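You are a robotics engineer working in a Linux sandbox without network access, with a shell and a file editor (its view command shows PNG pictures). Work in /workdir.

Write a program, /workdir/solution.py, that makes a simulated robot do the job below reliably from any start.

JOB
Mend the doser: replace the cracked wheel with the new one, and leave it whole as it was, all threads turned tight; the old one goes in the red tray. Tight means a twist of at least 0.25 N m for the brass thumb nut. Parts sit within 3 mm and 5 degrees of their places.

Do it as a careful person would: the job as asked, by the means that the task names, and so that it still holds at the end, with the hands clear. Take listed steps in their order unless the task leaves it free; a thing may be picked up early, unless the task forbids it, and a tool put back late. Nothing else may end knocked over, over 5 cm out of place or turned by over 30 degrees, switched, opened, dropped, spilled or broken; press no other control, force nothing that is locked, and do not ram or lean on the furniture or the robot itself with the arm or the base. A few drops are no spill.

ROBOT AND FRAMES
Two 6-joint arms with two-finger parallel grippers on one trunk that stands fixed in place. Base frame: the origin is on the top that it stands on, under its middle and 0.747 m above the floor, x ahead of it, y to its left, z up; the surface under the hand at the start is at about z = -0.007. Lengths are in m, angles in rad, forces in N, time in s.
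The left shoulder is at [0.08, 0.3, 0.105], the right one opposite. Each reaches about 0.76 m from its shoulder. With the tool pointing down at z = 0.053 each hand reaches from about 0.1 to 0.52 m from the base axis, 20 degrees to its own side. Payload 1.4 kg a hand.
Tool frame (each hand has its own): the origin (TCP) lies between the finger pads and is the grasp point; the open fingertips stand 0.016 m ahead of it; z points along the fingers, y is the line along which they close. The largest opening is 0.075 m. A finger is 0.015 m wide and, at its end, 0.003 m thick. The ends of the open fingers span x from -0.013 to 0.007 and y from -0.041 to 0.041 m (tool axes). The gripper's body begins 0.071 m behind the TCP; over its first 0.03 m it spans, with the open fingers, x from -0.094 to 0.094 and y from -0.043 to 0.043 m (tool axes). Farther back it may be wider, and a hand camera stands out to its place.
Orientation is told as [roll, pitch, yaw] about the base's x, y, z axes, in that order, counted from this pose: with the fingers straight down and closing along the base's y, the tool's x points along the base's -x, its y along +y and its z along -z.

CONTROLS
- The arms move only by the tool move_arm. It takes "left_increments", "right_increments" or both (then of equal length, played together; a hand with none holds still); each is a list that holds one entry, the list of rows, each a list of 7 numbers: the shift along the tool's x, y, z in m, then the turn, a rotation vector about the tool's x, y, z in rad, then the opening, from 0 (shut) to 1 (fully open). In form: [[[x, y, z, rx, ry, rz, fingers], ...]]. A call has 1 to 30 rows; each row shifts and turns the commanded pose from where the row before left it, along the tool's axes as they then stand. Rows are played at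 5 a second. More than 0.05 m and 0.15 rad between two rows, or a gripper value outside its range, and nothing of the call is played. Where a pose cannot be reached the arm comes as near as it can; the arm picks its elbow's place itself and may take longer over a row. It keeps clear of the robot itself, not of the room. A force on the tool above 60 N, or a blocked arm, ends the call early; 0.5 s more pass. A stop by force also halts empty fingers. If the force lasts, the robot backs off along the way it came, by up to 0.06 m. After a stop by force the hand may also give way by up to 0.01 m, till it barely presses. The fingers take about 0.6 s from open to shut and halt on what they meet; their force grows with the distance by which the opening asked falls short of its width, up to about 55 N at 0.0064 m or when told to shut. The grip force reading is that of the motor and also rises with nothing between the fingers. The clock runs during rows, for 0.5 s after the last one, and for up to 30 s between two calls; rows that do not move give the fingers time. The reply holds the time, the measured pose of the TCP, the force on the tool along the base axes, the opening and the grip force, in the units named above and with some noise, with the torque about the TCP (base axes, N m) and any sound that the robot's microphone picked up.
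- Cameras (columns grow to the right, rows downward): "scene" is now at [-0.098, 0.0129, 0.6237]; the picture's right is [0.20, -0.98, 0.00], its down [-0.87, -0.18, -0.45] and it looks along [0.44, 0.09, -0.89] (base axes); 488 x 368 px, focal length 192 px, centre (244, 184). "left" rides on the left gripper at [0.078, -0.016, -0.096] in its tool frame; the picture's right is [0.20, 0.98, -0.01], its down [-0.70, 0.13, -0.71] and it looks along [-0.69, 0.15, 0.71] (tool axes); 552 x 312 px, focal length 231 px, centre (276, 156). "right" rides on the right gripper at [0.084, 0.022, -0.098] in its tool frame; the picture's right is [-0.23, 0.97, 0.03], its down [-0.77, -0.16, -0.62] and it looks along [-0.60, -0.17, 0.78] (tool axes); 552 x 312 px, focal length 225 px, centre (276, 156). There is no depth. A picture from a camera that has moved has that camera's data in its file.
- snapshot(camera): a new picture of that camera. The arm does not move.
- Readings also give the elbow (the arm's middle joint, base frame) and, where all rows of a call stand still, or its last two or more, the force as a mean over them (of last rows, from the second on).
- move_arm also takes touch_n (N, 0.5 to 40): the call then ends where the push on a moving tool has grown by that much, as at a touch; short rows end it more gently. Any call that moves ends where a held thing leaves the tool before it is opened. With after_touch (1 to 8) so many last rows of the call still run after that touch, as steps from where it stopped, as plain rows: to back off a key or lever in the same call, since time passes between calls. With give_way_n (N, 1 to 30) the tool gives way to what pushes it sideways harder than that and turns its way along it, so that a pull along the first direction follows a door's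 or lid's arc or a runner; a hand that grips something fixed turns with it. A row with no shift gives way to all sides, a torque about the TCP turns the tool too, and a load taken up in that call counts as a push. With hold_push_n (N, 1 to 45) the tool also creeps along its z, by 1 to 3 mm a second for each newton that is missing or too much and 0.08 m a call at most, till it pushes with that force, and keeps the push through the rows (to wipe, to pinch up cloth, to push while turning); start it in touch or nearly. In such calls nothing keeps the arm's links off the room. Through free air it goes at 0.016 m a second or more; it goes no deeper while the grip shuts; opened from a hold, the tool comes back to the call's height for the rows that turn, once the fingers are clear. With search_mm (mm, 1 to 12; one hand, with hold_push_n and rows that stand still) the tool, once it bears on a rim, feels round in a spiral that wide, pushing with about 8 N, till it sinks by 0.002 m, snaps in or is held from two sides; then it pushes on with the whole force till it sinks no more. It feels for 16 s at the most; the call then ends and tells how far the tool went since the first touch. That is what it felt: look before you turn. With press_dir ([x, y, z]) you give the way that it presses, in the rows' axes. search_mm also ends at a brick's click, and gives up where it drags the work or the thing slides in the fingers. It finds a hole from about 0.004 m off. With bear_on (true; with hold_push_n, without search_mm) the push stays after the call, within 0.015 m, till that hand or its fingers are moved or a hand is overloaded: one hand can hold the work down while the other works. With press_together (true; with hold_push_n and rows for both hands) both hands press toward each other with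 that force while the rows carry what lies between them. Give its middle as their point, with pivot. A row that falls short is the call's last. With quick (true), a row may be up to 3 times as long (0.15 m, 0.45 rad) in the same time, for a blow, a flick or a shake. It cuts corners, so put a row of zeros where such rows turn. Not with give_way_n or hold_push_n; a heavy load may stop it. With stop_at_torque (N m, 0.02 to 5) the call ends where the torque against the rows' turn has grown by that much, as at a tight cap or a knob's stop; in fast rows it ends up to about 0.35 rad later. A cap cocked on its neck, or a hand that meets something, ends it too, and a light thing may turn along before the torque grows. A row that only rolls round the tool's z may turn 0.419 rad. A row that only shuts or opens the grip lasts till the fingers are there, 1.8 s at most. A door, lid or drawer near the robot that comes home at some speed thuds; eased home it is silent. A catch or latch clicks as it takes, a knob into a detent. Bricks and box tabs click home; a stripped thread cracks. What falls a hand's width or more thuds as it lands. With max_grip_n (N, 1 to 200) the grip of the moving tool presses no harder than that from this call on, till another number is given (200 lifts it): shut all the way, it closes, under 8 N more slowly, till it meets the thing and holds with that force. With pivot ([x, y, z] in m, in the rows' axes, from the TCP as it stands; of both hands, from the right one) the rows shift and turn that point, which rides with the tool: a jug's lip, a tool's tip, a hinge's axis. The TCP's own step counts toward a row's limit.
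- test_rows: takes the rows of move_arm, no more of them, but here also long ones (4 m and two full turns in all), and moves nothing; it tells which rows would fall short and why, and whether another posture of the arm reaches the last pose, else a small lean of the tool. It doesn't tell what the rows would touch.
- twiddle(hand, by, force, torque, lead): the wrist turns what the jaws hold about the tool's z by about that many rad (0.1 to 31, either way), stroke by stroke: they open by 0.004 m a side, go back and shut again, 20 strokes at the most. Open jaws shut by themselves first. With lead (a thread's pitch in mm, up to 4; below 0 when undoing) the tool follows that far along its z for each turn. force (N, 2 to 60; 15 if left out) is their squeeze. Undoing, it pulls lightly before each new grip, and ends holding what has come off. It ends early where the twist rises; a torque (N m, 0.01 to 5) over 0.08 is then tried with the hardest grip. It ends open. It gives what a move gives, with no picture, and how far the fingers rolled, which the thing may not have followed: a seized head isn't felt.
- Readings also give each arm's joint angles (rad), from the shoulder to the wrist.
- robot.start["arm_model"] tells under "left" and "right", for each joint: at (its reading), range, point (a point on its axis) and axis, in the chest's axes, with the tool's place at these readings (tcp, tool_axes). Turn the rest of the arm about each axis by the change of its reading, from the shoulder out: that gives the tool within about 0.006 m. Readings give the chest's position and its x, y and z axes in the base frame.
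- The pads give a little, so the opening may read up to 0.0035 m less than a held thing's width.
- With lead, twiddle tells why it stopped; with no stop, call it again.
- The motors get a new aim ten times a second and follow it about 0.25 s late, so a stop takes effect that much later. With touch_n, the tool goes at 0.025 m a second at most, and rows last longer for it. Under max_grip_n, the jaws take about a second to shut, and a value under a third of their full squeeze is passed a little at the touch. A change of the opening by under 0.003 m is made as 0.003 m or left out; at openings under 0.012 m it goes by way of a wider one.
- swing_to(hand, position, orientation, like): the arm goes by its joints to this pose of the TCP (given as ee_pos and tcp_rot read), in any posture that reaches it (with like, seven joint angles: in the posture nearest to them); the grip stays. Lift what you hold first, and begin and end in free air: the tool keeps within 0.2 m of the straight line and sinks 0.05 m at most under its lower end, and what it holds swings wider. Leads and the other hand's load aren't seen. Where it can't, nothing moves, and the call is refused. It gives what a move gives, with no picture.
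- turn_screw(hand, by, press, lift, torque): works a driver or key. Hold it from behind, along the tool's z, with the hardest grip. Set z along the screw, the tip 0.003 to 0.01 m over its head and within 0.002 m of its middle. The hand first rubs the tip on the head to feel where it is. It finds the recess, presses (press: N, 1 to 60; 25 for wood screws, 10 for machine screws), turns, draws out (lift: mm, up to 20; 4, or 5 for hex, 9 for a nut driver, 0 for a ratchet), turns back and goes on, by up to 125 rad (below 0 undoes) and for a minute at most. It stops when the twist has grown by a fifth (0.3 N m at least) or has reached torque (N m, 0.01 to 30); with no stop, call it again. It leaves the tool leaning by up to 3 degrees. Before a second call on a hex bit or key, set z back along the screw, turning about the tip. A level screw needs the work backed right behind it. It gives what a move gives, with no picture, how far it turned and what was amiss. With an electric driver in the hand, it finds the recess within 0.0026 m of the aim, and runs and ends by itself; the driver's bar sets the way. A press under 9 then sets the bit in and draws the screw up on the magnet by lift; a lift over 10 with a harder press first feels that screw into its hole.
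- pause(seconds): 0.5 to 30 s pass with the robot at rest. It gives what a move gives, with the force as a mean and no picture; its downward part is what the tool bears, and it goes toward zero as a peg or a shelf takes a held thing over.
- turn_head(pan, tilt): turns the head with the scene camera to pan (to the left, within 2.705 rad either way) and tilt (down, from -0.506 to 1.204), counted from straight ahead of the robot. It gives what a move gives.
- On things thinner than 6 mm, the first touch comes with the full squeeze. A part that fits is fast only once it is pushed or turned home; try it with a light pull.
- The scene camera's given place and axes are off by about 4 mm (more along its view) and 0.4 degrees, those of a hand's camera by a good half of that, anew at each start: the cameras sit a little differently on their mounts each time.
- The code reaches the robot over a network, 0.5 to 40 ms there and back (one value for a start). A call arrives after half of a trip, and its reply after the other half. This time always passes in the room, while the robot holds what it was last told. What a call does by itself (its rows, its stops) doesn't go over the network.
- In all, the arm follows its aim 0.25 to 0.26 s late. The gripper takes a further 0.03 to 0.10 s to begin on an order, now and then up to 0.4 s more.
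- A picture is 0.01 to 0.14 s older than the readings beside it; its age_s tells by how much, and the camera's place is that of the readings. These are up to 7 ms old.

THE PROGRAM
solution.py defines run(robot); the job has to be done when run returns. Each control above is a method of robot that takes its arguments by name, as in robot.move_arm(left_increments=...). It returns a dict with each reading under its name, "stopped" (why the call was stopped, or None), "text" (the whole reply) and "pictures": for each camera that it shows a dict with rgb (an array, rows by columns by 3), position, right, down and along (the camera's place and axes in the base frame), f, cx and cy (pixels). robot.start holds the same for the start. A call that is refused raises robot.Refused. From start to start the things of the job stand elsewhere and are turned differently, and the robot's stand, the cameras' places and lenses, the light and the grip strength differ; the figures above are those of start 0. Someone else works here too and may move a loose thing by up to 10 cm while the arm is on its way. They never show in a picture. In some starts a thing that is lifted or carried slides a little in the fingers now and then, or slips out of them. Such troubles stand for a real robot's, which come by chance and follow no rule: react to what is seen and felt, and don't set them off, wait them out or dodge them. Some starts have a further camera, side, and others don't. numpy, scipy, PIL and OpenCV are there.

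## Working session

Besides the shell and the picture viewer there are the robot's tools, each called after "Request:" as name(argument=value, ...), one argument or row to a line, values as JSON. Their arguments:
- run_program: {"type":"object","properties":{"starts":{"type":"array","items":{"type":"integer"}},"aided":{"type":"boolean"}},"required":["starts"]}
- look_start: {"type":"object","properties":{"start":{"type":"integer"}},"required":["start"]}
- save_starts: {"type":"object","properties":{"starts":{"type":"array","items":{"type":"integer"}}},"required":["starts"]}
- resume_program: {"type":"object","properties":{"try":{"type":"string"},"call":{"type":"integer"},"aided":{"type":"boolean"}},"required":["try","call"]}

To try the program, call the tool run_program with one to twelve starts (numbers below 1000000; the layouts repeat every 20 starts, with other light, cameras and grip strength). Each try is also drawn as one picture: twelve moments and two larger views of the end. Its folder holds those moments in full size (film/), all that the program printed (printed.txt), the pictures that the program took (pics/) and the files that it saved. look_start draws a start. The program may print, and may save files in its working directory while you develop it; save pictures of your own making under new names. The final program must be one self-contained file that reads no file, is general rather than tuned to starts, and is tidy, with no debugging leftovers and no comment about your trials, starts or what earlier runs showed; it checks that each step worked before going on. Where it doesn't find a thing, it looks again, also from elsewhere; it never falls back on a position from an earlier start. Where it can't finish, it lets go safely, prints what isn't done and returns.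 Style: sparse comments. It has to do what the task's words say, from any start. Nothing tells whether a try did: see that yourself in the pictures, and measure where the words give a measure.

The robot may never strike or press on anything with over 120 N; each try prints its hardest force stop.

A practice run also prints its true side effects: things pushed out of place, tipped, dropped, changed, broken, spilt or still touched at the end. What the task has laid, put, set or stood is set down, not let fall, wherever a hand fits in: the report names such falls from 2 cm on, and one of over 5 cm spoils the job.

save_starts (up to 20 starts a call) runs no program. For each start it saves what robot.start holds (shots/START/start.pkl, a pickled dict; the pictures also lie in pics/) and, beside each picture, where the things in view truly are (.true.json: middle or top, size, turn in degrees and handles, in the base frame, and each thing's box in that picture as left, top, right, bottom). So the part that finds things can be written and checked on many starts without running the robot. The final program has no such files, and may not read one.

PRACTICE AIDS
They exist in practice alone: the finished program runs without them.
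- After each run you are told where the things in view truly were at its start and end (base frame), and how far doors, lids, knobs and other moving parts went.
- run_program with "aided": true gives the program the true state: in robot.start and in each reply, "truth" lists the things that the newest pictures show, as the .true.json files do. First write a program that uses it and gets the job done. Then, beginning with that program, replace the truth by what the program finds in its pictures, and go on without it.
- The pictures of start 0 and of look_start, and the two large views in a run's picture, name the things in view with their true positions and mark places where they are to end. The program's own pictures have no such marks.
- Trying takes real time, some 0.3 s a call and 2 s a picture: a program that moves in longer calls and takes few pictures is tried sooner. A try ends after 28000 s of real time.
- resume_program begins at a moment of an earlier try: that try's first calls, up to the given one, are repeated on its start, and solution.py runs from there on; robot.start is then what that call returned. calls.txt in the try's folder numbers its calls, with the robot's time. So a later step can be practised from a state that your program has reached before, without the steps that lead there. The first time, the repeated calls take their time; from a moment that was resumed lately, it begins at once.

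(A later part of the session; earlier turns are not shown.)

```bash
cd /workdir && cp -r src dev/src_051 && cat final.sh && wc -l src/*.py && cat src/a_base.py src/b_vision.py
```

```text
#!/bin/bash
cd /workdir; cat src/*.py | grep -vE '^\s*note\(' > solution.py; python -m py_compile solution.py; grep -nE 'note\(|traceback|pickle|open\(' solution.py; wc -l solution.py; python -m pyflakes solution.py 2>/dev/null
  154 src/a_base.py
  233 src/b_vision.py
   72 src/c_shapes.py
  227 src/d_arm.py
  304 src/e_scene.py
  159 src/f_plan.py
  673 src/g_job.py
 1822 total
"""Replaces the doser's cracked wheel, guided by the hand cameras."""
import copy
from collections import namedtuple
from itertools import product

import cv2
import numpy as np
from scipy import ndimage
from scipy.linalg import block_diag
from scipy.spatial.transform import Rotation

MM = 1e-3
UP = np.array([0.0, 0.0, 1.0])
Record = namedtuple("Record", "arm q seen unit weight")


class Failed(Exception):
    """A step that could not be done."""


# ---------------------------------------------------------------- poses

def rot(v):
    angle = np.sqrt(v[0] ** 2 + v[1] ** 2 + v[2] ** 2)
    if angle < 1e-12:
        return np.eye(3)
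    x, y, z = np.asarray(v) / angle
    k = np.array([[0, -z, y], [z, 0, -x], [-y, x, 0]])
    return np.eye(3) + np.sin(angle) * k + (1 - np.cos(angle)) * k @ k


def rotvec(R):
    v = np.array([R[2, 1] - R[1, 2], R[0, 2] - R[2, 0], R[1, 0] - R[0, 1]]) / 2
    sin, cos = np.linalg.norm(v), (np.trace(R) - 1) / 2
    if cos < -0.9:
        return Rotation.from_matrix(R).as_rotvec()
    return v * (np.arctan2(sin, cos) / sin) if sin > 1e-9 else v


def pose(p=(0, 0, 0), turn=(0, 0, 0)):
    T = np.eye(4)
    T[:3, :3], T[:3, 3] = rot(turn), p
    return T


def inv(T):
    out = np.eye(4)
    out[:3, :3], out[:3, 3] = T[:3, :3].T, -T[:3, 3] @ T[:3, :3]
    return out


def apply(T, points):
    return np.asarray(points) @ T[:3, :3].T + T[:3, 3]


def nudged(T, shift=(0, 0, 0), turn=(0, 0, 0)):
    """T shifted, and turned about its own origin, both in the outer axes."""
    out = T.copy()
    out[:3, :3] = rot(turn) @ T[:3, :3]
    out[:3, 3] += shift
    return out


def raised(T, dz):
    return nudged(T, UP * dz)


def gap(A, B):
    """The shift and turn that nudge A onto B."""
    return np.r_[B[:3, 3] - A[:3, 3], rotvec(B[:3, :3] @ A[:3, :3].T)]


def between(A, B, share):
    d = gap(A, B) * share
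    return nudged(A, d[:3], d[3:])


def heading(v):
    return np.arctan2(v[1], v[0])


def direction(angle):
    return np.array([np.cos(angle), np.sin(angle), 0.0])


def wrap(angle, period=2 * np.pi):
    return (angle + period / 2) % period - period / 2


def norm(v):
    return float(np.linalg.norm(v))


def is_upright(T):
    return bool(T[2, 2] > 0.9)


def lean(hand):
    """How far the fingers point away from straight down."""
    return float(np.arccos(np.clip(-hand[2, 2], -1, 1)))


def tool_pose(p, yaw, pitch=0.0):
    """Fingers down, the camera looking along yaw; pitch swings the fingertips forward."""
    T = pose(p, UP * yaw) @ pose(turn=(0, -pitch, 0))
    return T @ np.diag([-1.0, 1, -1, 1])


class Chain:
    """Kinematics of one arm."""
    JOINTS = [0, 1, 3, 4, 5, 6]

    def __init__(self, start, side):
        model, chest = start["arm_model"][side], np.array(start["chest position"])
        self.at = np.array(model["at"])[self.JOINTS]
        self.low, self.high = np.array(model["range"])[self.JOINTS].T
        self.points = np.array(model["point"])[self.JOINTS] + chest
        axes = np.array(model["axis"])[self.JOINTS]
        self.axes = axes / np.linalg.norm(axes, axis=1, keepdims=True)
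        turn = Rotation.from_matrix(np.array(model["tool_axes"]).T).as_rotvec()
        self.tool = pose(np.array(model["tcp"]) + chest, turn)
        self.base = self.points[0]
        self.cross = np.array([np.cross(np.eye(3), a) for a in self.axes])
        self.square = self.cross @ self.cross

    def links(self, q):
        d = (q - self.at)[:, None, None]
        steps = np.tile(np.eye(4), (6, 1, 1))
        steps[:, :3, :3] += np.sin(d) * self.cross + (1 - np.cos(d)) * self.square
        steps[:, :3, 3] = self.points - (steps[:, :3, :3] @ self.points[:, :, None])[:, :, 0]
        for i in range(1, 6):
            steps[i] = steps[i - 1] @ steps[i]
        return steps

    def fk(self, q):
        return self.links(q)[5] @ self.tool

    def motion(self, q):
        """The tool's pose and its rate of change with each joint."""
        links = self.links(q)
        T = links[5] @ self.tool
        axes = (links[:, :3, :3] @ self.axes[:, :, None])[:, :, 0]
        points = (links[:, :3, :3] @ self.points[:, :, None])[:, :, 0] + links[:, :3, 3]
        return T, np.vstack([np.cross(axes, T[:3, 3] - points).T, axes.T])

    def ik(self, T, q):
        for _ in range(25):
            now, J = self.motion(q)
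            error = gap(now, T)
            if np.abs(error).max() < 1e-5:
                return q
            step = np.linalg.solve(J.T @ J + 1e-6 * np.eye(6), J.T @ error)
            q = q + step * min(1.0, 0.6 / np.abs(step).max())
        return None


# ---------------------------------------------------------------- shapes and pictures

def circle(x, y, z, radius, count, arc=(0, 2 * np.pi)):
    a = arc[0] + (np.arange(count) + 0.5) * (arc[1] - arc[0]) / count
    cos, sin = np.cos(a), np.sin(a)
    return np.c_[x + radius * cos, y + radius * sin, 0 * a + z, -sin, cos, 0 * a]


def polyline(corners, counts):
    corners, marks = np.array(corners, float), []
    for a, b, count in zip(corners, corners[1:], counts):
        along = (np.arange(count)[:, None] + 0.5) / count
        marks.append(np.c_[a + along * (b - a), np.tile((b - a) / norm(b - a), (count, 1))])
    return np.vstack(marks)


class Shape:
    """What a picture shows of a rigid thing, in mm.

    marks are points on sharp edges with their tangents; rims are marks that show only from
    their left. drums and blocks are upright cylinders (x, y, radius, bottom, top) that hide
    things. Drums also show their sides; blocks do not hide what lies within them.
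    """

    def __init__(self, marks=(), drums=(), blocks=(), rims=()):
        self.marks = np.vstack([*marks, *rims])
        self.rim = np.arange(len(self.marks)) >= sum(map(len, marks))
        self.drums = np.array(drums, float).reshape(-1, 5)
        self.blocks = np.array(blocks, float).reshape(-1, 5)
        self.solids = np.vstack([self.drums, self.blocks])

    def __add__(self, other):
        return Shape([shape.marks[~shape.rim] for shape in (self, other)], [*self.drums, *other.drums],
                     [*self.blocks, *other.blocks], [shape.marks[shape.rim] for shape in (self, other)])

    def __mul__(self, scale):
        return self.at(0, 0, 0, scale)

    def at(self, x, y, z, scale=1.0):
        marks, shift = self.marks * np.repeat([scale, 1], 3) + [x, y, z, 0, 0, 0], [x, y, 0, z, z]
        return Shape([marks[~self.rim]], self.drums * scale + shift, self.blocks * scale + shift, [marks[self.rim]])

    def outline(self, eye):
        marks = [self.marks[~self.rim | (np.cross(self.marks[:, 3:], eye - self.marks[:, :3])[:, 2] > 0)]]
        for x, y, radius, bottom, top in self.drums:
            toward = eye[:2] - [x, y]
            for turn in np.array([-1, 1]) * np.arccos(min(radius / norm(toward), 1)):
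                u, v = [x, y] + radius * direction(heading(toward) + turn)[:2]
                marks.append(polyline([(u, v, bottom), (u, v, top)], [5]))
        marks = np.vstack(marks)
        return marks[:, :3], marks[:, 3:]

    def hides(self, points, eye):
        rays, skin = eye - points, 0.2 * MM
        x, y, radius, bottom, top = self.solids.T[:, :, None]
        ends = [np.clip((z - points[:, 2]) / (rays[:, 2] + 1e-9), 0, 1) for z in (bottom + skin, top - skin)]
        enter, leave = np.minimum(*ends), np.maximum(*ends)
        dx, dy = points[:, 0] - x, points[:, 1] - y
        nearest = -(dx * rays[:, 0] + dy * rays[:, 1]) / (rays[:, 0] ** 2 + rays[:, 1] ** 2 + 1e-12)
        t = np.clip(nearest, enter, leave)
        inside = np.hypot(dx + t * rays[:, 0], dy + t * rays[:, 1]) < radius - skin
        within = (np.hypot(dx, dy) < radius - skin) & (enter == 0)
        within[:len(self.drums)] = False
        return (inside & ~within & (leave > enter)).any(axis=0)


class View:
    """One picture with the pose T of its camera."""
    BINS = 12

    def __init__(self, picture, T):
        self.rgb, self.T = np.asarray(picture["rgb"], np.uint8), T
        self.f, self.centre = picture["f"], np.array([picture["cx"], picture["cy"]]) - 0.5
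        self.image = cv2.GaussianBlur(self.rgb.astype(np.float32), (0, 0), 0.7)
        self.height, self.width = self.rgb.shape[:2]
        self.free = np.ones((self.height, self.width), bool)
        self.grain = float(np.median(np.linalg.norm(np.diff(self.image[::4], axis=1), axis=2)))
        self.maps = None

    def project(self, points):
        local = apply(inv(self.T), points)
        return local[..., :2] / np.maximum(local[..., 2:], 1e-4) * self.f + self.centre

    def pixels(self, uv):
        return (np.clip(uv[..., 1] + 0.5, 0, self.height - 1).astype(int),
                np.clip(uv[..., 0] + 0.5, 0, self.width - 1).astype(int))

    def shows(self, points):
        return self.free[self.pixels(self.project(points))]

    def blank_out(self, hulls):
        """Marks the border and these convex bodies as not to be looked at."""
        mask = np.zeros((self.height, self.width), np.uint8)
        for corners in hulls:
            uv = np.clip(self.project(corners), -5000, 5000).round().astype(np.int32)
            cv2.fillConvexPoly(mask, cv2.convexHull(uv), 1)
        mask[[0, -1]] = mask[:, [0, -1]] = 1
        self.free, self.maps = cv2.dilate(mask, np.ones((7, 7), np.uint8)) == 0, None

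    def normals(self, points, tangents):
        uv = self.project(points)
        along = self.project(points + 1e-4 * tangents) - uv
        along /= np.linalg.norm(along, axis=-1, keepdims=True) + 1e-12
        return uv, along[..., ::-1] * [1, -1]

    def edges_near(self, uv, normals, reach):
        """How far along its normal each point's best edge lies, and how much it counts."""
        steps = np.arange(-reach - 1, reach + 1.01, 0.5)
        profile = 0
        for aside in (-1, 0, 1):
            middle = uv + aside * normals[:, ::-1] * [1, -1]
            line = (middle[:, None] + normals[:, None] * steps[:, None]).astype(np.float32)
            profile = profile + cv2.remap(self.image, line, None, cv2.INTER_CUBIC, borderMode=cv2.BORDER_REPLICATE)
        slope = np.linalg.norm(profile[:, 2:] - profile[:, :-2], axis=2) / 3
        before, here, after, steps = slope[:, :-2], slope[:, 1:-1], slope[:, 2:], steps[2:-2]
        floor = 1.2 + 1.5 * self.grain
        peaks = (here >= after) & (here > before) & (here > floor)
        worth = peaks * np.sqrt(np.minimum(here, 40)) * np.exp(-0.5 * (steps / reach) ** 2)
        best = np.arange(len(uv)), worth.argmax(axis=1)
        bend = np.minimum(before[best] - 2 * here[best] + after[best], -1e-6)
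        offsets = steps[best[1]] + np.clip(0.25 * (before[best] - after[best]) / bend, -0.5, 0.5)
        return offsets, peaks[best] * np.clip(here[best] / floor / 2 - 0.4, 0, 1)

    def edginess(self, uv, normals):
        """How well the picture's edges, widened a little, agree with these."""
        if self.maps is None:
            dy, dx = np.gradient(self.image, axis=(0, 1))
            xx, yy, xy = (dx * dx).sum(2), (dy * dy).sum(2), (dx * dy).sum(2)
            angle = np.arctan2(2 * xy, xx - yy) / 2
            strength = np.sqrt(xx + yy)
            ridge = (strength / (cv2.dilate(strength, np.ones((3, 3))) + 1e-6)) ** 2
            strength = np.clip((strength - 1.5 * self.grain - 1) / 8, 0, 1) * ridge * self.free
            maps = []
            for k in range(self.BINS):
                m = (strength * np.cos(angle - k * np.pi / self.BINS) ** 12).astype(np.float32)
                m = cv2.GaussianBlur(cv2.dilate(m, np.ones((3, 3))), (0, 0), 1.0)
                maps.append((m - cv2.blur(m, (25, 25)) - 0.1) * self.free)
            self.maps = np.array(maps, np.float32)
        bins = np.round(np.arctan2(normals[..., 1], normals[..., 0]) / np.pi * self.BINS).astype(int)
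        return self.maps[(bins % self.BINS, *self.pixels(uv))]

    def visible(self, shape, T, others=(), whole=False):
        eye = apply(inv(T), self.T[:3, 3])
        points, tangents = shape.outline(eye)
        seen = ~shape.hides(points, eye)
        points, tangents = apply(T, points), tangents @ T[:3, :3].T
        for other, where in others:
            seen &= ~other.hides(apply(inv(where), points), apply(inv(where), self.T[:3, 3]))
        seen &= whole | self.shows(points)
        return points[seen], tangents[seen]

    def rates(self, points, normals, origin):
        """Pixels along the normals for a unit nudge of a body about its origin."""
        local = apply(inv(self.T), points)
        depth = local[:, 2:]
        push = np.c_[normals, -(normals * local[:, :2] / depth).sum(axis=1)] * self.f / depth @ self.T[:3, :3].T
        return np.c_[push, np.cross(points - origin, push)]


class Sighting:
    """A shape's pose T fitted to the edges of one picture.

    The columns of spread are nudges of guess, each as large as its expected error.
    """
    NOISE = 1.0

    def __init__(self, view, shape, guess, spread, others=(), x=None, reaches=(4, 3, 3, 2, 2, 2)):
        self.view, self.T, self.count, self.support, self.score = view, guess, 0, 0.0, -np.inf
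        x = np.zeros(spread.shape[1]) if x is None else x
        for reach in reaches:
            self.T = nudged(guess, *np.split(spread @ x, 2))
            points, tangents = view.visible(shape, self.T, others)
            if len(points) < 8:
                return
            uv, normals = view.normals(points, tangents)
            offsets, found = view.edges_near(uv, normals, reach)
            rates = view.rates(points, normals, self.T[:3, 3])
            J, step, misses = rates @ spread, 0 * x, offsets
            for width in (reach / 2, reach / 3, reach / 4):
                weights = found / (1 + (misses / width) ** 2) / self.NOISE ** 2
                step = np.linalg.solve(J.T * weights @ J + np.eye(len(x)), J.T * weights @ offsets - x)
                misses = offsets - J @ step
            x = x + step
        self.T = nudged(guess, *np.split(spread @ x, 2))
        self.information = rates.T * weights @ rates
        self.count, self.surprise = len(points), norm(x)
        self.support = float(np.mean(found * np.exp(-(misses / 0.8) ** 2)))
        self.score = (self.support - 0.25) * self.count - 0.5 * self.surprise ** 2


def scan(view, shape, guess, spread, others, count, budget):
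    """The best few cells, with their scores, of a grid over the likely poses around guess."""
    points, tangents = view.visible(shape, guess, others, whole=True)
    skip = 1 + len(points) // 140
    points, tangents = points[::skip], tangents[::skip]
    normals = view.normals(points, tangents)[1]
    J = (view.rates(points, normals, guess[:3, 3]) @ spread)[view.shows(points)]
    if len(J) < 8:
        return []
    sizes, axes = np.linalg.svd(J / np.sqrt(len(J)), full_matrices=False)[1:]
    pitch = 1.6
    while np.prod(2 * np.floor(3 * sizes / pitch - 0.5).clip(0) + 1) > budget:
        pitch *= 1.1
    ranges = [np.arange(-n, n + 1) for n in np.floor(3 * sizes / pitch - 0.5).clip(0)]
    cells = np.stack(np.meshgrid(*ranges), -1).reshape(-1, len(sizes))
    xs = cells * pitch / np.maximum(sizes, 1e-6) @ axes
    likely = (xs ** 2).sum(axis=1) < 12
    cells, xs, scores = cells[likely], xs[likely], []
    for nudges in np.array_split(xs @ spread.T, 1 + len(xs) // 500):
        turns = Rotation.from_rotvec(nudges[:, 3:]).as_matrix().transpose(0, 2, 1)
        moved = (points - guess[:3, 3]) @ turns + (guess[:3, 3] + nudges[:, :3])[:, None]
        scores.append(view.edginess(view.project(moved), normals).sum(axis=1))
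    scores, best = np.concatenate(scores) * skip - 0.5 * (xs ** 2).sum(axis=1), []
    while len(best) < count and scores.max() > -np.inf:
        k = scores.argmax()
        best.append((scores[k], xs[k]))
        scores[np.abs(cells - cells[k]).max(axis=1) <= 1] = -np.inf
    return best


def locate(view, shape, guess, spread, others=()):
    starts = [None] + [x for _, x in scan(view, shape, guess, spread, others, 3, 20000) if x.any()]
    return max((Sighting(view, shape, guess, spread, others, x) for x in starts), key=lambda fit: fit.score)


def best_fits(view, shape, guesses, spread, others):
    """The best sighting around any of these guesses, in a list that is empty if none of them shows."""
    tries = [(*best, guess) for guess in guesses for best in scan(view, shape, guess, spread, others, 3, 2500)]
    tries.sort(key=lambda entry: -entry[0])
    fits = [Sighting(view, shape, guess, spread, others, x, (6, 5, 4, 3, 3, 2, 2)) for _, x, guess in tries[:6]]
    return sorted(fits, key=lambda fit: -fit.score)[:1]
```

```bash
cd /workdir && cat src/c_shapes.py src/d_arm.py
```

```text
FINGER_BACK = [(6.9, 2.7, 16.1), (7.6, 7.5, -12.4), (6.6, 24.5, -51.4), (6.6, 25.4, -61)]
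FINGER_FACE = [(5.7, 0.3, 16.8), (-6.7, -0.3, 12.7), (-55, 2.5, -42)]
FINGER_ROOT = [(7, 0, -64), (7, 26, -64), (-76, 0, -66), (-76, 26, -66)]
PALM = [(x, y, z) for x in (-94, 9) for y in (-48, 48) for z in (-62, -104)]
WRIST = np.vstack([circle(-42, 0, z, 50, 12)[:, :3] for z in range(-260, -104, 26)])
TIP, WIDEST = 16 * MM, 75 * MM
PLATE, STUD_Y, STUD_TOP, SPINDLE_TOP, HOPPER_X = 4.3, 74, 88, 101.2, 39.8


def finger_shape(width, eye):
    """The fingers' outline in the tool's axes."""
    marks = []
    for side in (-1, 1):
        lines = [polyline(FINGER_BACK, [10, 14, 4]), polyline([(6, 0.9, 16.6), (6.6, 2.1, 16.3)], [3])]
        if width / 2 - side * eye[1] > 3 * MM:
            lines.append(polyline(FINGER_FACE, [3, 16]))
        marks.append((np.vstack(lines) + [0, width / 2 / MM, 0, 0, 0, 0]) * [1, side, 1, 1, side, 1])
    return Shape(marks) * MM


def hand_hulls(width):
    """The gripper as convex bodies in the tool's axes."""
    knee = [FINGER_BACK[1], (7.6, 0, -12.4), (-29, 0, -12.4), (-29, 7.5, -12.4)]
    pieces = [FINGER_BACK[:1] + FINGER_FACE[:2] + knee, knee + FINGER_BACK[2:] + FINGER_ROOT]
    fingers = [(np.array(p) * MM + [0, width / 2, 0]) * [1, side, 1] for p in pieces for side in (-1, 1)]
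    return fingers + [np.array(PALM) * MM]


def diamond(z, density=1):
    """The outline of the housing and its cover, counter-clockwise."""
    middle, end = 59, 13.7
    a = np.arcsin((middle - end) / STUD_Y)
    flank = polyline([middle * direction(a) + [0, 0, z], end * direction(a) + [0, STUD_Y, z]], [11 * density])
    half = np.vstack([circle(0, 0, z, middle, 16 * density, (-a, a)), flank, flank * [-1, 1, 1, 1, -1, 1],
                      circle(0, STUD_Y, z, end, 7 * density, (a, np.pi - a))])
    return np.vstack([half, half * [-1, -1, 1, -1, -1, 1]])


def rounded_box(z, x, y, corner):
    x, y = x - corner, y - corner
    quarter = np.vstack([polyline([(x + corner, 0, z), (x + corner, y, z)], [7]),
                         circle(x, y, z, corner, 2, (0, np.pi / 2)),
                         polyline([(x, y + corner, z), (0, y + corner, z)], [7])])
    return np.vstack([quarter * [a, b, 1, a, b, 1] for a in (-1, 1) for b in (-1, 1)])


STUD = Shape([circle(0, 0, STUD_TOP, 1.6, 4)], [(0, 0, 3, 71, 85)])
SPINDLE = Shape([circle(0, 0, SPINDLE_TOP, 2.8, 8)], blocks=[(0, 0, 4, 54, 99)])
HOUSING = Shape(
    [polyline([(x, y * 92.3, PLATE) for x, y in ((-55.2, -1), (-55.2, 1), (64.8, 1), (64.8, -1), (-55.2, -1))],
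              [28, 18, 28, 18]),
     diamond(42.6), diamond(65.7), circle(0, 0, 65.5, 51.2, 60), circle(-37, 0, 54, 9.6, 14)],
    blocks=[(0, STUD_Y * k, 59 - 45.3 * abs(k), 42.6, 65.5) for k in np.linspace(-1, 1, 9)]
    + [(0, y, 10, 4, 43) for y in (-62, 62)])
DISC = Shape(
    [circle(0, 0, 11, 50, 56), circle(0, 0, 0, 50, 40), circle(0, 0, 30.6, 11.15, 22), circle(0, 0, 30.6, 4.7, 12),
     circle(0, 0, 0, 4.7, 12)], [(0, 0, 11.15, 11, 30.6), (0, 0, 50, 0, 11)])
WHEEL = DISC + Shape([circle(*(37 * direction(k * np.pi / 3))[:2], z, 9.5, 14) for k in range(6) for z in (0, 11)])
HOPPER = Shape([circle(0, 0, 51.9, 18.4, 32), circle(0, 0, 47.85, 19.45, 16), circle(0, 0, 24.8, 18.8, 20)],
               [(0, 0, 18.8, 24.8, 47.85)], [(0, 0, 18.4, 47.85, 51.9)]).at(HOPPER_X, 0, 0)
COVER = Shape([circle(0, 0, 4.5, 11.8, 20)], rims=[diamond(4.5, 2), diamond(0, 2) * [1, 1, 1, -1, -1, 1]]) + HOPPER
NUT = Shape([circle(0, 0, 14.6, 11.75, 32), circle(0, 0, 5.45, 11.85, 22), circle(0, 0, 14.6, 2.9, 10),
             circle(0, 0, 5.45, 7, 14), circle(0, 0, 0, 7, 18), circle(0, 0, 0, 2.9, 10)],
            [(0, 0, 11.85, 5.45, 14.6), (0, 0, 7, 0, 5.45)])
KNOB = Shape([circle(0, 0, 23.2, 12.25, 32), circle(0, 0, 19.35, 14.75, 32), circle(0, 0, 0.1, 14.75, 32),
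              circle(0, 0, 0.1, 4.8, 14)],
             [(0, 0, 15.1, 1, 18.4)], [(0, 0, 12.25, 18.4, 23.2), (0, 0, 13.4, 18.4, 21.3)])
TRAY = Shape([rounded_box(24, 79.7, 74.7, 12), rounded_box(0.5, 77, 72, 10)],
             blocks=[(x, y, 55, 0, 25) for x in (-22, 22) for y in (-17, 17)]
             + [(x, y, 22, 0, 25) for x in (-56, 56) for y in (-51, 51)])


# ---------------------------------------------------------------- arms

def shifted(twists, start, end):
    """Twists about the point start, told about the point end."""
    return np.vstack([twists[:3] + np.cross(twists[3:].T, end - start).T, twists[3:]])


def eased(count):
    t = np.arange(1, count + 1) / count
    return t * t * (3 - 2 * t)


class Arm:
    """One arm with its camera, and a model of how far the hand is from its readings.

    errors: six joint offsets, three sags, the foot's shift and tilt, the hand's shift and turn.
    """
    BAND = np.array([6.5, 11, 9, 8.5, 8.5, 7.5]) * MM
    STIFFNESS = np.array([80, 80, 80, 10, 10, 10])
    PLAY = np.array([1.8, 0.5, 0, 1.1, 1.4, 0.7]) * MM
    USUAL = np.array([3, 4, -3, 0, 0, 0, -15, 0, 0, 1.5, 0, -3, 0, -15, -0.9, 0, -0.3, 0, 0, 0]) * MM
    SPREAD = np.diag([10, 12, 12, 55, 35, 45, 25, 25, 25, 3, 3, 3, 5, 7, 0.7, 0.6, 0.7, 3, 3, 3]) * MM
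    SPREAD[[9, 11], 3] = np.array([0.21, -0.07]) * SPREAD[3, 3]

    def __init__(self, robot, side):
        self.robot, self.side, self.chain = robot, side, Chain(robot.start, side)
        self.errors, self.gain, self.q, self.heard = self.USUAL, np.ones(6), self.chain.at, ""
        self.read(robot.start, np.zeros(6))
        self.opening, self.command, self.stopped = self.width, self.q, None
        self.rest, self.bad_postures = self.q, []
        picture = robot.start["pictures"].get(side) or robot.snapshot(camera=side)["pictures"][side]
        axes = np.array([picture["right"], picture["down"], picture["along"]]).T
        self.mount = inv(self.told) @ pose(picture["position"], Rotation.from_matrix(axes).as_rotvec())
        self.first_view = HandView(picture, self)

    def call(self, control, **arguments):
        reply = getattr(self.robot, control)(**arguments)
        self.heard += "".join(line for line in reply["text"].splitlines() if line.startswith("heard"))
        return reply

    def read(self, reply, ways):
        def get(name):
            return np.array(reply[f"{self.side}_{name}"], float)

        turn = Rotation.from_euler("xyz", get("tcp_rot")).as_rotvec()
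        self.told = pose(get("ee_pos"), turn) @ np.diag([-1.0, 1, -1, 1])
        coarse = get("joint angles")[Chain.JOINTS]
        motors = self.chain.ik(self.told, coarse)
        motors = coarse if motors is None else motors
        self.q = np.clip(self.q - 10 * ways, motors - self.PLAY, motors + self.PLAY)
        self.width, self.torque = float(get("gripper_width")), get("wrist_torque")

    def frames(self):
        e = self.errors
        return pose(e[9:12], [e[12], e[13], 0]), pose(e[14:17], e[17:])

    def bend(self, q):
        return self.errors[:6] + np.r_[0, self.errors[6:9] * self.chain.motion(q)[1][2, 1:4], 0, 0]

    def hand(self, q=None):
        q = self.q if q is None else q
        foot, tool = self.frames()
        return foot @ self.chain.fk(q + self.bend(q)) @ tool

    def hand_rates(self, q):
        """How the hand's pose changes with each of the errors."""
        T, J = self.chain.motion(q + self.errors[:6])
        foot = shifted(np.eye(6), np.zeros(3), T[:3, 3])[:, :5]
        return np.c_[J, J[:, 1:4] * J[2, 1:4], foot, np.kron(np.eye(2), T[:3, :3])]

    def bearing(self, p):
        return heading(p[:2] - self.chain.base[:2])

    def margin(self, q):
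        """How far the joints are from their ends, and the camera from folding onto the forearm."""
        if q is None:
            return -1.0
        return min(*(q - self.chain.low), *(self.chain.high - q), 1.51 + 0.12 * abs(q[5]) - q[3] - self.errors[3])

    def joints(self, T, seed=None):
        """The joint angles that bring the hand to T, or None."""
        if seed is None:
            bearing = self.bearing(T[:3, 3])
            seed = np.array([bearing, 0.2, 1.4, 1.4, np.pi / 2, wrap(heading(-T[:3, 0]) - bearing)])
            seed[[0, 5]] *= np.sign(self.chain.axes[[0, 5], 2])
        foot, tool = self.frames()
        q = self.chain.ik(inv(foot) @ T @ inv(tool), seed)
        if q is not None:
            q = q - self.bend(q - self.errors[:6])
        return q if self.margin(q) > 0.025 else None

    def leaning(self, T, seed=None):
        """Joint angles for T, with the hand leaning outward as far as it has to, or None."""
        axis = np.cross(direction(self.bearing(T[:3, 3])), UP)
        tries = (self.joints(nudged(T, turn=axis * angle), seed) for angle in np.linspace(0, 1.05, 29) ** 1.4)
        return next((q for q in tries if q is not None), None)

    def reach(self, T):
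        q = self.leaning(T)
        if q is None:
            raise Failed(f"the {self.side} arm cannot reach {T[:3, 3].round(2)}")
        return q

    def track(self, q, poses, stride=np.inf):
        """Joint angles from q through these poses, as far as the arm can follow them in such strides."""
        path = [q]
        for T in poses:
            q = self.leaning(T, q)
            if q is None or np.abs(q - path[-1]).max() > stride:
                break
            path.append(q)
        return path

    def play(self, path, openings=None, free=True, push=0.0, **options):
        """Follows joint angles. Each command leads by what friction and a downward push hold back."""
        openings = np.broadcast_to(self.opening if openings is None else openings, len(path))
        q, ways, rows, T = self.q, np.zeros(6), [], self.chain.fk(self.command)
        for goal, opening in zip(path, openings):
            moves = (np.abs(goal - q) > 0.9 * MM) | (ways * (goal - q) > 0)
            ways, q = np.where(moves, np.sign(goal - q), ways), np.where(moves, goal, q)
            command = q + ways * self.BAND - push * self.chain.motion(q)[1][2] / self.STIFFNESS
            command = np.clip(command, self.chain.low + 0.01, self.chain.high - 0.01)
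            step = inv(T) @ self.chain.fk(command)
            T = T @ step
            rows.append([*step[:3, 3], *rotvec(step[:3, :3]), np.clip(opening / WIDEST, 0, 1)])
        for batch in np.array_split(np.round(rows, 7), 1 + (len(rows) - 1) // 30):
            if (np.linalg.norm(batch[:, :6].reshape(-1, 2, 3), axis=2) > [0.049, 0.148]).any():
                options["quick"] = True
            reply = self.call("move_arm", **{f"{self.side}_increments": [batch.tolist()]}, **options)
            self.stopped = reply["stopped"] or ("out of reach" if "out of reach" in reply["text"] else None)
            if self.stopped:
                break
        self.read(reply, ways)
        self.opening, self.command = openings[-1], self.q if self.stopped else command
        if self.stopped:
            self.gain = np.ones(6)
            if free or "left the tool" in self.stopped:
                raise Failed(f"the {self.side} arm was stopped: {self.stopped}")
        elif free:
            # The robot does not tell its commanded pose; where the free arm comes to rest does.
            command = command + self.gain * (self.q - q) * np.abs(ways)
            self.command = np.clip(command, self.q - 2 * self.BAND, self.q + 2 * self.BAND)
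            self.gain = np.maximum(self.gain / (1 + self.gain * np.abs(ways)), 0.25)

    def swing(self, *goals, opening=None):
        """Moves through joint angles, easing in and out."""
        knots = np.array([self.q, *goals])
        steps = [max(norm(gap(self.hand(a), self.hand(b))[:3]) / 0.035, np.abs(a - b)[[0, 4, 5]].sum() / 0.24,
                     np.abs(a - b).max() / 0.2, 1e-3) for a, b in zip(knots, knots[1:])]
        ends = np.cumsum([0, *steps])
        times = eased(int(ends[-1]) + 2) * ends[-1]
        self.play(np.array([np.interp(times, ends, angles) for angles in knots.T]).T, opening)

    def follow(self, poses, **options):
        self.play(self.track(self.q, poses, 0.42)[1:] or [self.q], **options)

    def line(self, goal, pace=10 * MM, **options):
        start = self.hand()
        d = gap(start, goal)
        count = int(max(norm(d[:3]) / pace, norm(d[3:]) / 0.09)) + 1
        self.follow([between(start, goal, share) for share in eased(count)], **options)

    def grip(self, opening):
        self.play([self.q, self.q], [self.opening, opening], free=opening > 0)

    def wait(self):
        self.read(self.call("pause", seconds=0.5), np.zeros(6))

    def body(self, width):
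        """Points all over the hand and its camera, in the tool's axes."""
        camera = apply(self.mount, list(product((-0.026, 0.026), (-0.026, 0.026), (-0.034, 0.004))))
        shares = np.linspace(0, 1, 7)[:, None, None, None]
        points = np.vstack([(hull * shares + hull[:, None] * (1 - shares)).reshape(-1, 3)
                            for hull in hand_hulls(width) + [camera]])
        tips = points[:, 2:] > -0.02
        cells = np.c_[points // np.where(tips, 4 * MM, 12 * MM), tips]
        return np.vstack([points[np.unique(cells, axis=0, return_index=True)[1]], WRIST * MM])

    def look(self):
        return HandView(self.call("snapshot", camera=self.side)["pictures"][self.side], self)

    def preview(self, width, load=()):
        """A view for trying out what the camera would see with this opening and load."""
        view = copy.copy(self.first_view)
        view.width_read = width
        return view.place(load)

    def find_mount(self, views):
        """Places the camera on its bracket by where the fingers appear."""
        shifts = np.stack(np.meshgrid(*[np.arange(-9, 10) * MM] * 3), -1).reshape(-1, 3)
        nominal, scores, outlines = self.mount, 0, []
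        for view in views:
            view.T = nominal
            view.blank_out([])
            outlines.append(finger_shape(view.width_read, nominal[:3, 3]).outline(nominal[:3, 3]))
            uv = view.project(outlines[-1][0] - shifts[:, None])
            scores = scores + view.edginess(uv, view.normals(*outlines[-1])[1]).sum(axis=1)
        prior = np.diag(np.repeat([2.5 * MM, 0.003], 3) ** -2.0)
        x = np.r_[shifts[scores.argmax()], 0, 0, 0]
        for reach in (6, 4, 3, 2, 2, 2):
            H, b = prior.copy(), -prior @ x
            for view, (points, tangents) in zip(views, outlines):
                view.T = nudged(nominal, x[:3], x[3:])
                uv, normals = view.normals(points, tangents)
                offsets, found = view.edges_near(uv, normals, reach)
                weights = found * view.shows(points) / (1 + (5 * offsets / reach) ** 2)
                J = -view.rates(points, normals, view.T[:3, 3])
                H, b = H + J.T * weights @ J, b + J.T * weights @ offsets
            x = x + np.linalg.solve(H, b)
        self.mount = nudged(nominal, x[:3], x[3:])
        for view in views:
            view.place()


class HandView(View):
    def __init__(self, picture, arm):
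        super().__init__(picture, None)
        self.arm, self.q, self.width_read = arm, arm.q, arm.width
        self.place()

    def place(self, load=()):
        self.hand = self.arm.hand(self.q)
        self.T = self.hand @ self.arm.mount
        self.blank_out([apply(self.hand, hull) for hull in [*hand_hulls(self.width_read), *load]])
        return self
```

```bash
cd /workdir && cat src/e_scene.py
```

```text
# ---------------------------------------------------------------- finding things

CELL = 5 * MM
TINTS = {
    "orange": lambda red, yellow, light: (red > 0.33) & (red < 1.2) & (yellow > 0.1),
    "red": lambda red, yellow, light: (red > 0.4) & (yellow < 0.7 * red),
    "yellow": lambda red, yellow, light: (yellow > 0.6) & (yellow > 1.5 * red) & (red > -0.05),
    "brown": lambda red, yellow, light: (red > 0.15) & (red < 0.95) & (yellow > 0.12) & (yellow < 0.3 + red),
    "brass": lambda red, yellow, light: np.clip(1.3 * (red + yellow), 0, 1.2),
    "black": lambda red, yellow, light: light < 0.55,
}


def tinted(view, tint, points):
    rgb = view.image[view.pixels(view.project(points))].clip(0)
    r, g, b = np.moveaxis(np.log(rgb + 12), -1, 0)
    light = rgb.max(axis=-1) / np.median(view.image[::4, ::4][view.free[::4, ::4]].max(axis=1))
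    return TINTS[tint](r - g, g - b, light) * view.shows(points)


def smooth_regions(view, points):
    """For each point, the number of the picture's edgeless region that it lies in (or 0), and its colour."""
    image = np.log(cv2.GaussianBlur(view.image, (0, 0), 1.3) + 25)
    slope = np.sqrt(sum((d ** 2).sum(axis=2) for d in np.gradient(image, axis=(0, 1))))
    smooth = (slope < 0.012 + 1.5 * np.median(slope[view.free])) & view.free
    pixels = view.pixels(view.project(points))
    return ndimage.label(ndimage.binary_erosion(smooth, np.ones((3, 3))))[0][pixels], image[pixels]


def depth_in(cells):
    return ndimage.distance_transform_edt(cells) * CELL


def level_grid(middle, reach, pitch, z):
    steps = np.arange(-reach, reach, pitch)
    return np.stack(np.meshgrid(middle[0] + steps, middle[1] + steps, [z], indexing="ij"), -1)[:, :, 0]


def loose(xy=0.0, z=0.0, tilt=0.0, yaw=0.0):
    return np.diag([xy, xy, z, tilt, tilt, yaw])


def joined(*spreads):
    return np.linalg.cholesky(sum(s @ s.T for s in spreads) + 1e-12 * np.eye(6))


class Thing:
    """Has a patch (x, z, radius) of one tint, and looks the same every period of yaw (0: any yaw)."""

    def __init__(self, name, shape, tint, patch, period):
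        self.name, self.shape, self.tint, self.period = name, shape, tint, period
        self.patch = np.array(patch, float)
        self.radius, self.height = np.hypot(*shape.marks[:, :2].T).max(), shape.marks[:, 2].max()
        self.T, self.seated, self.upset, self.mistaken = None, False, False, []
        self.proof = 0.42 if shape is COVER else 0.6

    @property
    def tumbled(self):
        """Whether it is a small round thing that may have rolled anywhere."""
        return self.upset and not self.period


class Part(Thing):
    """A part of the doser, gripped at handle (x, z, width), that goes over a pin (y, top) down to z."""

    def __init__(self, name, shape, tint, patch, period, handle, pin, z):
        super().__init__(name, shape, tint, patch, period)
        self.handle, self.width = np.array([handle[0], 0, handle[1]]), handle[2]
        self.seat, self.depth, self.seated = np.array([0, pin[0], z]), pin[1] - z, True


class Scene:
    """Where things are. Every sighting of the doser also refines the arms' errors."""

    def __init__(self, arms):
        self.arms, self.records = arms, []
        self.doser, self.unit, self.table = None, 1.04 * MM, -5 * MM
        self.basis = block_diag(np.diag([0.1, 0.1, 6 * MM, 1, 0.04]), *[Arm.SPREAD] * len(arms))
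        self.x, self.doubt = np.zeros(len(self.basis)), self.basis
        self.old, self.new = [
            Part(name, WHEEL, tint, (0, 11, 50), np.pi / 3, (0, 29.5, 22.3), (0, SPINDLE_TOP), 53.9)
            for name, tint in (("cracked wheel", "brown"), ("new wheel", "yellow"))]
        self.cover = Part("cover", COVER, "orange", (HOPPER_X, 52, 19), 2 * np.pi, (HOPPER_X, 28.5, 37.6),
                          (0, SPINDLE_TOP), 65.7)
        self.nuts = [Part(f"{which} thumb nut", NUT, "brass", (0, 11, 13), 0, (0, 18, 23.7), (y, STUD_TOP), 70.2)
                     for which, y in (("left", STUD_Y), ("right", -STUD_Y))]
        self.knob = Part("knob", KNOB, "black", (0, 12, 18), 0, (0, 18.5, 30), (0, SPINDLE_TOP), 86.6)
        self.tray = Thing("red tray", TRAY, "red", (0, 12, 85), np.pi)
        self.parts, self.new.seated = [self.old, self.new, self.cover, *self.nuts, self.knob], False
        self.ground, self.tone = level_grid((0.25, 0), 0.8, CELL, self.table), None
        self.votes = self.room = self.heights = np.zeros(self.ground.shape[:2])

    def size(self, thing):
        return MM if thing is self.tray else self.unit

    def seat(self, part, doser=None):
        return (self.doser if doser is None else doser) @ pose(part.seat * self.unit)

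    def bottom(self, part, T):
        return apply(T, part.shape.marks[:, :3] * self.unit)[:, 2].min()

    def nearest_first(self):
        return sorted(self.arms, key=lambda arm: norm(arm.chain.base - self.doser[:3, 3]))

    def lying(self, without=None):
        return [t for t in [self.tray, *self.parts] if t is not without and t.T is not None and not t.seated]

    def standing(self, without=None):
        """The shapes and poses of the doser and of the things on the table."""
        things = [(thing.shape * self.size(thing), thing.T) for thing in self.lying(without)]
        return [(self.assembly(without) * self.unit, self.doser), *things]

    def obstacles(self, arm, without=None, floor=0.0, hollow=False):
        """A function that tells how far points stay from what this arm must not touch.

        Only with hollow does the room under a thing count as free.
        """
        # The robot keeps off its trunk by its readings, so the trunk also counts where they put it.
        q = arm.reach(tool_pose((0.08, 0.25 * arm.chain.base[1], 0.03), arm.bearing(UP)))
        dx, dy = (arm.hand(q) - arm.chain.fk(q))[:2, 3]
        posts = [(0, 0, 0.04, 0.065), (-0.01, 0, 0.7, 0.05), (dx, dy, 0.045, 0.07), (dx - 0.01, dy, 0.7, 0.04)]
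        roofs = []
        for other in self.arms:
            x, y = other.chain.base[:2]
            posts += [(x, y, 0.2, 0.05)] + [(x, y + dy, 0.065, 0.05) for dy in (-0.08, -0.04, 0.04, 0.08)]
            if other is not arm:
                roofs += [(*p, 0.6, 0.11, 0.12) for p in np.linspace((x, y), other.hand(other.rest)[:2, 3], 3)[1:]]
        for shape, T in self.standing(without):
            solids = np.c_[apply(T, shape.solids[:, [0, 1, 4]]), shape.solids[:, 2]]
            if T is self.tray.T or T[2, 2] < 0.99 or T[2, 3] > self.table + 0.01:
                posts += [(*p, 6 * MM) for p in apply(T, shape.marks[:, :3]) if p[2] > self.table + 0.01]
            if T is self.doser:
                roofs += list(np.c_[solids, self.table + shape.solids[:, 3]])
            elif T is not self.tray.T:
                posts += list(solids)
        x, y, top, radius, bottom = np.array([(*post, -1) for post in posts] + roofs).T
        bottom, heights = bottom if hollow else -1, self.table + np.maximum(self.heights, floor)

        def clearance(points):
            beside = np.hypot(points[:, :1] - x, points[:, 1:2] - y) - radius
            beyond = np.maximum(points[:, 2:] - top, bottom - points[:, 2:])
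            i, j, _ = ((points - self.ground[0, 0]) / CELL).round().astype(int).clip(0, len(heights) - 1).T
            return min(np.maximum(beside, beyond).min(), (points[:, 2] - heights[i, j]).min())

        return clearance

    def off_plate(self, points):
        """How many mm these points lie outside the doser's base plate."""
        x, y, _ = np.moveaxis(apply(inv(self.doser), points) / self.unit, -1, 0)
        return np.maximum(abs(x - 5) - 60, abs(y) - 92)

    def map_table(self, views):
        """Finds the bare table and, from what covers it behind the doser, how high the leaflet may stand."""
        self.ground[..., 2] = self.table
        behind, off_plate = apply(inv(self.doser), self.ground)[..., 0] > 92 * self.unit, self.off_plate(self.ground)
        ring, regions = (off_plate > 8) & (off_plate < 35), [smooth_regions(view, self.ground) for view in views]
        if self.tone is None:
            self.tone = np.median(np.vstack([colours[ring & (labels > 0)] for labels, colours in regions]), axis=0)
        for view, (labels, colours) in zip(views, regions):
            near = view.shows(self.ground) & (np.linalg.norm(self.ground - view.T[:3, 3], axis=-1) < 0.6)
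            cast = colours - self.tone
            alike = near & (np.ptp(cast, axis=-1) < 0.12) & (abs(cast.mean(axis=-1)) < 0.5)
            sizes, agreeing = [np.bincount(labels[cells], minlength=labels.max() + 1) for cells in (near, alike)]
            table = (agreeing > 0.6 * sizes) & (sizes > 600)
            self.votes = self.votes + (table[labels] & (labels > 0) & alike) - 0.24 * near
        labels = ndimage.label(ndimage.binary_opening((self.votes > 0) & (off_plate > 0), iterations=2))[0]
        bare = np.isin(labels, labels[ring & (labels > 0)])
        for thing in self.lying():
            bare |= self.distances(thing.T[:3, 3]) < thing.radius * self.size(thing) + 0.015
        core = depth_in(~bare & behind) > 0.04
        depth = 0.04 + depth_in(core) - depth_in(~core)
        self.room, self.heights = depth_in(bare), np.minimum(0.1 + 2 * depth, 0.3) * (depth > -0.015)

    def distances(self, point):
        return np.linalg.norm(self.ground[..., :2] - point[:2], axis=-1)

    def assembly(self, without=None):
        """The doser's shape with the parts that are on it."""
        on = [part for part in self.parts if part.seated and part is not without]
        shape = HOUSING
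        for part in [self.cover, *self.nuts, self.knob]:
            if part in on:
                shape += part.shape.at(*part.seat)
            elif part is not self.cover:
                shape += SPINDLE if part is self.knob else STUD.at(0, part.seat[1], 0)
        if self.old in on or self.new in on:
            shape += Shape([circle(0, 0, 84.5, 11.15, 22)], [(0, 0, 11.15, 70, 84.5), (0, 0, 49, 54, 64.5)])
        return shape

    def columns(self, arm):
        return 5 + len(Arm.USUAL) * self.arms.index(arm) + np.arange(len(Arm.USUAL))

    def rates(self, view, origin):
        rates = np.zeros((6, len(self.x)))
        rates[2, 2] = 1
        rates[:, self.columns(view.arm)] = -shifted(view.arm.hand_rates(view.q), view.arm.hand(view.q)[:3, 3], origin)
        return rates

    def doser_rates(self, view):
        rates = self.rates(view, self.doser[:3, 3])
        rates[[0, 1, 5], [0, 1, 3]] = 1
        rates[:3, 4] = apply(view.arm.hand(view.q), view.arm.mount[:3, 3]) - self.doser[:3, 3]
        return rates

    def jitter(self, view, origin):
        return shifted(loose(0.5 * MM, 0.4 * MM, 0.0025, 0.0025), view.hand[:3, 3], origin)

    def spread(self, view, origin):
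        """How far off a thing that stands at a known place may appear."""
        return joined(self.rates(view, origin) @ self.doubt, self.jitter(view, origin))

    def learn(self, sighting):
        view = sighting.view
        if self.doser is None:
            self.doser = self.first = pose([*sighting.T[:2, 3], self.table], UP * heading(sighting.T[:3, 0]))
        jitter = self.jitter(view, sighting.T[:3, 3])
        weight = np.linalg.inv(2 * np.linalg.inv(sighting.information + np.eye(6)) + jitter @ jitter.T)
        self.records.append(Record(view.arm, view.q, inv(view.T) @ sighting.T, self.unit, weight))
        for _ in range(3):
            H, b = np.eye(len(self.x)), -self.x
            for record in self.records:
                seen = record.seen.copy()
                seen[:3, 3] *= self.unit / record.unit
                miss = gap(self.doser, record.arm.hand(record.q) @ record.arm.mount @ seen)
                J, weight = self.doser_rates(record) @ self.basis, record.weight
                if sum(other.arm is record.arm for other in self.records) > 3:
                    weight = weight / (1 + miss @ weight @ miss / 30)
                H, b = H + J.T @ weight @ J, b + J.T @ weight @ miss
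            self.x = self.x + np.linalg.solve(H, b)
            values = self.basis @ self.x
            self.doser = nudged(self.first, values[:3], UP * values[3])
            self.table, self.unit = self.doser[2, 3], 1.04 * MM * np.exp(values[4])
            for arm in self.arms:
                arm.errors = Arm.USUAL + values[self.columns(arm)]
        self.doubt = self.basis @ np.linalg.cholesky(np.linalg.inv(H))

    def sight_doser(self, view, others=(), without=None, slack=2.0):
        spread = joined(self.doser_rates(view) @ self.doubt, slack * self.jitter(view, self.doser[:3, 3]))
        seen = locate(view, self.assembly(without) * self.unit, self.doser, spread, others)
        return seen if seen.support > 0.45 and seen.count > 70 else None

    def patches(self, view, part, middle, reach, height):
        """The places at this height where the picture has most nearly the part's patch of colour."""
        radius = part.patch[2] * self.size(part)
        grid = level_grid(middle, reach, radius / 6, self.table + height)
        places = []
        # Brass stands out from the red tray only where it looks yellow.
        for tint in [part.tint] + ["yellow"] * (part.upset and part in self.nuts):
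            patch = tinted(view, tint, grid).astype(np.float32)
            worth = cv2.blur(patch, (11, 11)) - 1.2 * cv2.blur(patch, (25, 25))
            peaks = np.argwhere((worth == ndimage.maximum_filter(worth, 9)) & (worth > 0.2))
            most = len(places) + (3 if part.period else 4)
            for i, j in sorted(peaks, key=lambda at: -worth[tuple(at)]):
                if len(places) < most and all(norm(grid[i, j] - place) > radius for place in places):
                    places.append(grid[i, j])
        return places

    def search(self, view, part, middle, reach, others=(), tilt=0.0, level=0.0):
        """Sightings of a part that rests at this tilt and level anywhere within reach of middle."""
        shape, (x, z, radius) = part.shape * self.size(part), part.patch * self.size(part)
        shape, tilted, found = shape.at(-x, 0, -z), pose(turn=(0, tilt, 0)), []
        height = level + (-apply(tilted, shape.marks[:, :3])[:, 2].min() if tilt else z)
        period = 2 * np.pi if np.sin(tilt) > 0.1 else part.period
        for place in self.patches(view, part, middle, reach, height):
            spread, ray = self.spread(view, place), place - view.T[:3, 3]
            place = place + ray / ray[2] * PLATE * self.unit * (part.upset and not level and self.off_plate(place) < 0)
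            spread[:3] = np.outer(ray / ray[2], spread[2])
            spread = joined(spread, loose(1.5 * MM + radius / 10, yaw=0.07 * (period > 0)))
            guesses = [pose(place, UP * yaw) @ tilted for yaw in np.arange(0, max(period, 0.1), np.pi / 12)]
            found += best_fits(view, shape, guesses, spread, others)
        for fit in found:
            fit.T = fit.T @ pose([-x, 0, -z])
        return found

    def search_fallen(self, view, part, middle, reach, others):
        """Sightings of a part that may have landed any way up, on the table or on the doser."""
        if part.period:
            return self.search_propped(view, part, middle, reach, others)
        tilts = (0, np.pi / 2, np.pi) if part is self.knob else (0, 0.73, np.pi / 2, np.pi)
        return [fit for tilt, level in product(tilts, (0, self.nuts[0].seat[2] * self.unit))
                for fit in self.search(view, part, middle, reach, others, tilt, level)]

    def search_propped(self, view, part, middle, reach, others):
        """Sightings of a wheel or cover at any height and slant: first of its round piece, then of the whole."""
        x, z, _ = part.patch * self.unit
        piece, shape = [(s * self.unit).at(-x, 0, -z) for s in (HOPPER if part is self.cover else DISC, part.shape)]
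        tilts = np.arange(0.01, 1.6, 0.25)
        ways_up = [[tilt * direction(angle) for tilt in some for angle in np.arange(0, 2 * np.pi, 0.25 / np.sin(tilt))]
                   for some in ([tilts] if part is self.cover else [tilts, np.pi - tilts[:4]])]
        pieces, found = [], []
        for height in np.arange(0.02, 0.115 + z, 0.025):
            for place, slants in product(self.patches(view, part, middle, reach, height), ways_up):
                ray = np.r_[place - view.T[:3, 3], 0, 0, 0][:, None]
                spread = joined(ray / ray[2] * 7 * MM, loose(5 * MM, 0, 0.07, 0.07))
                pieces += best_fits(view, piece, [pose(place, slant) for slant in slants], spread, others)
        for fit in sorted(pieces, key=lambda fit: -fit.score)[:4 * len(ways_up)]:
            ray = np.r_[fit.T[:3, 3] - view.T[:3, 3], 0, 0, 0][:, None]
            guesses = [fit.T @ pose(turn=UP * yaw) for yaw in np.arange(0, part.period, np.pi / 12)]
            found += best_fits(view, shape, guesses, joined(0.02 * ray, loose(MM, MM, 0.06, 0.06)), others)
        for fit in found:
            fit.T = fit.T @ pose([-x, 0, -z])
        return found
```

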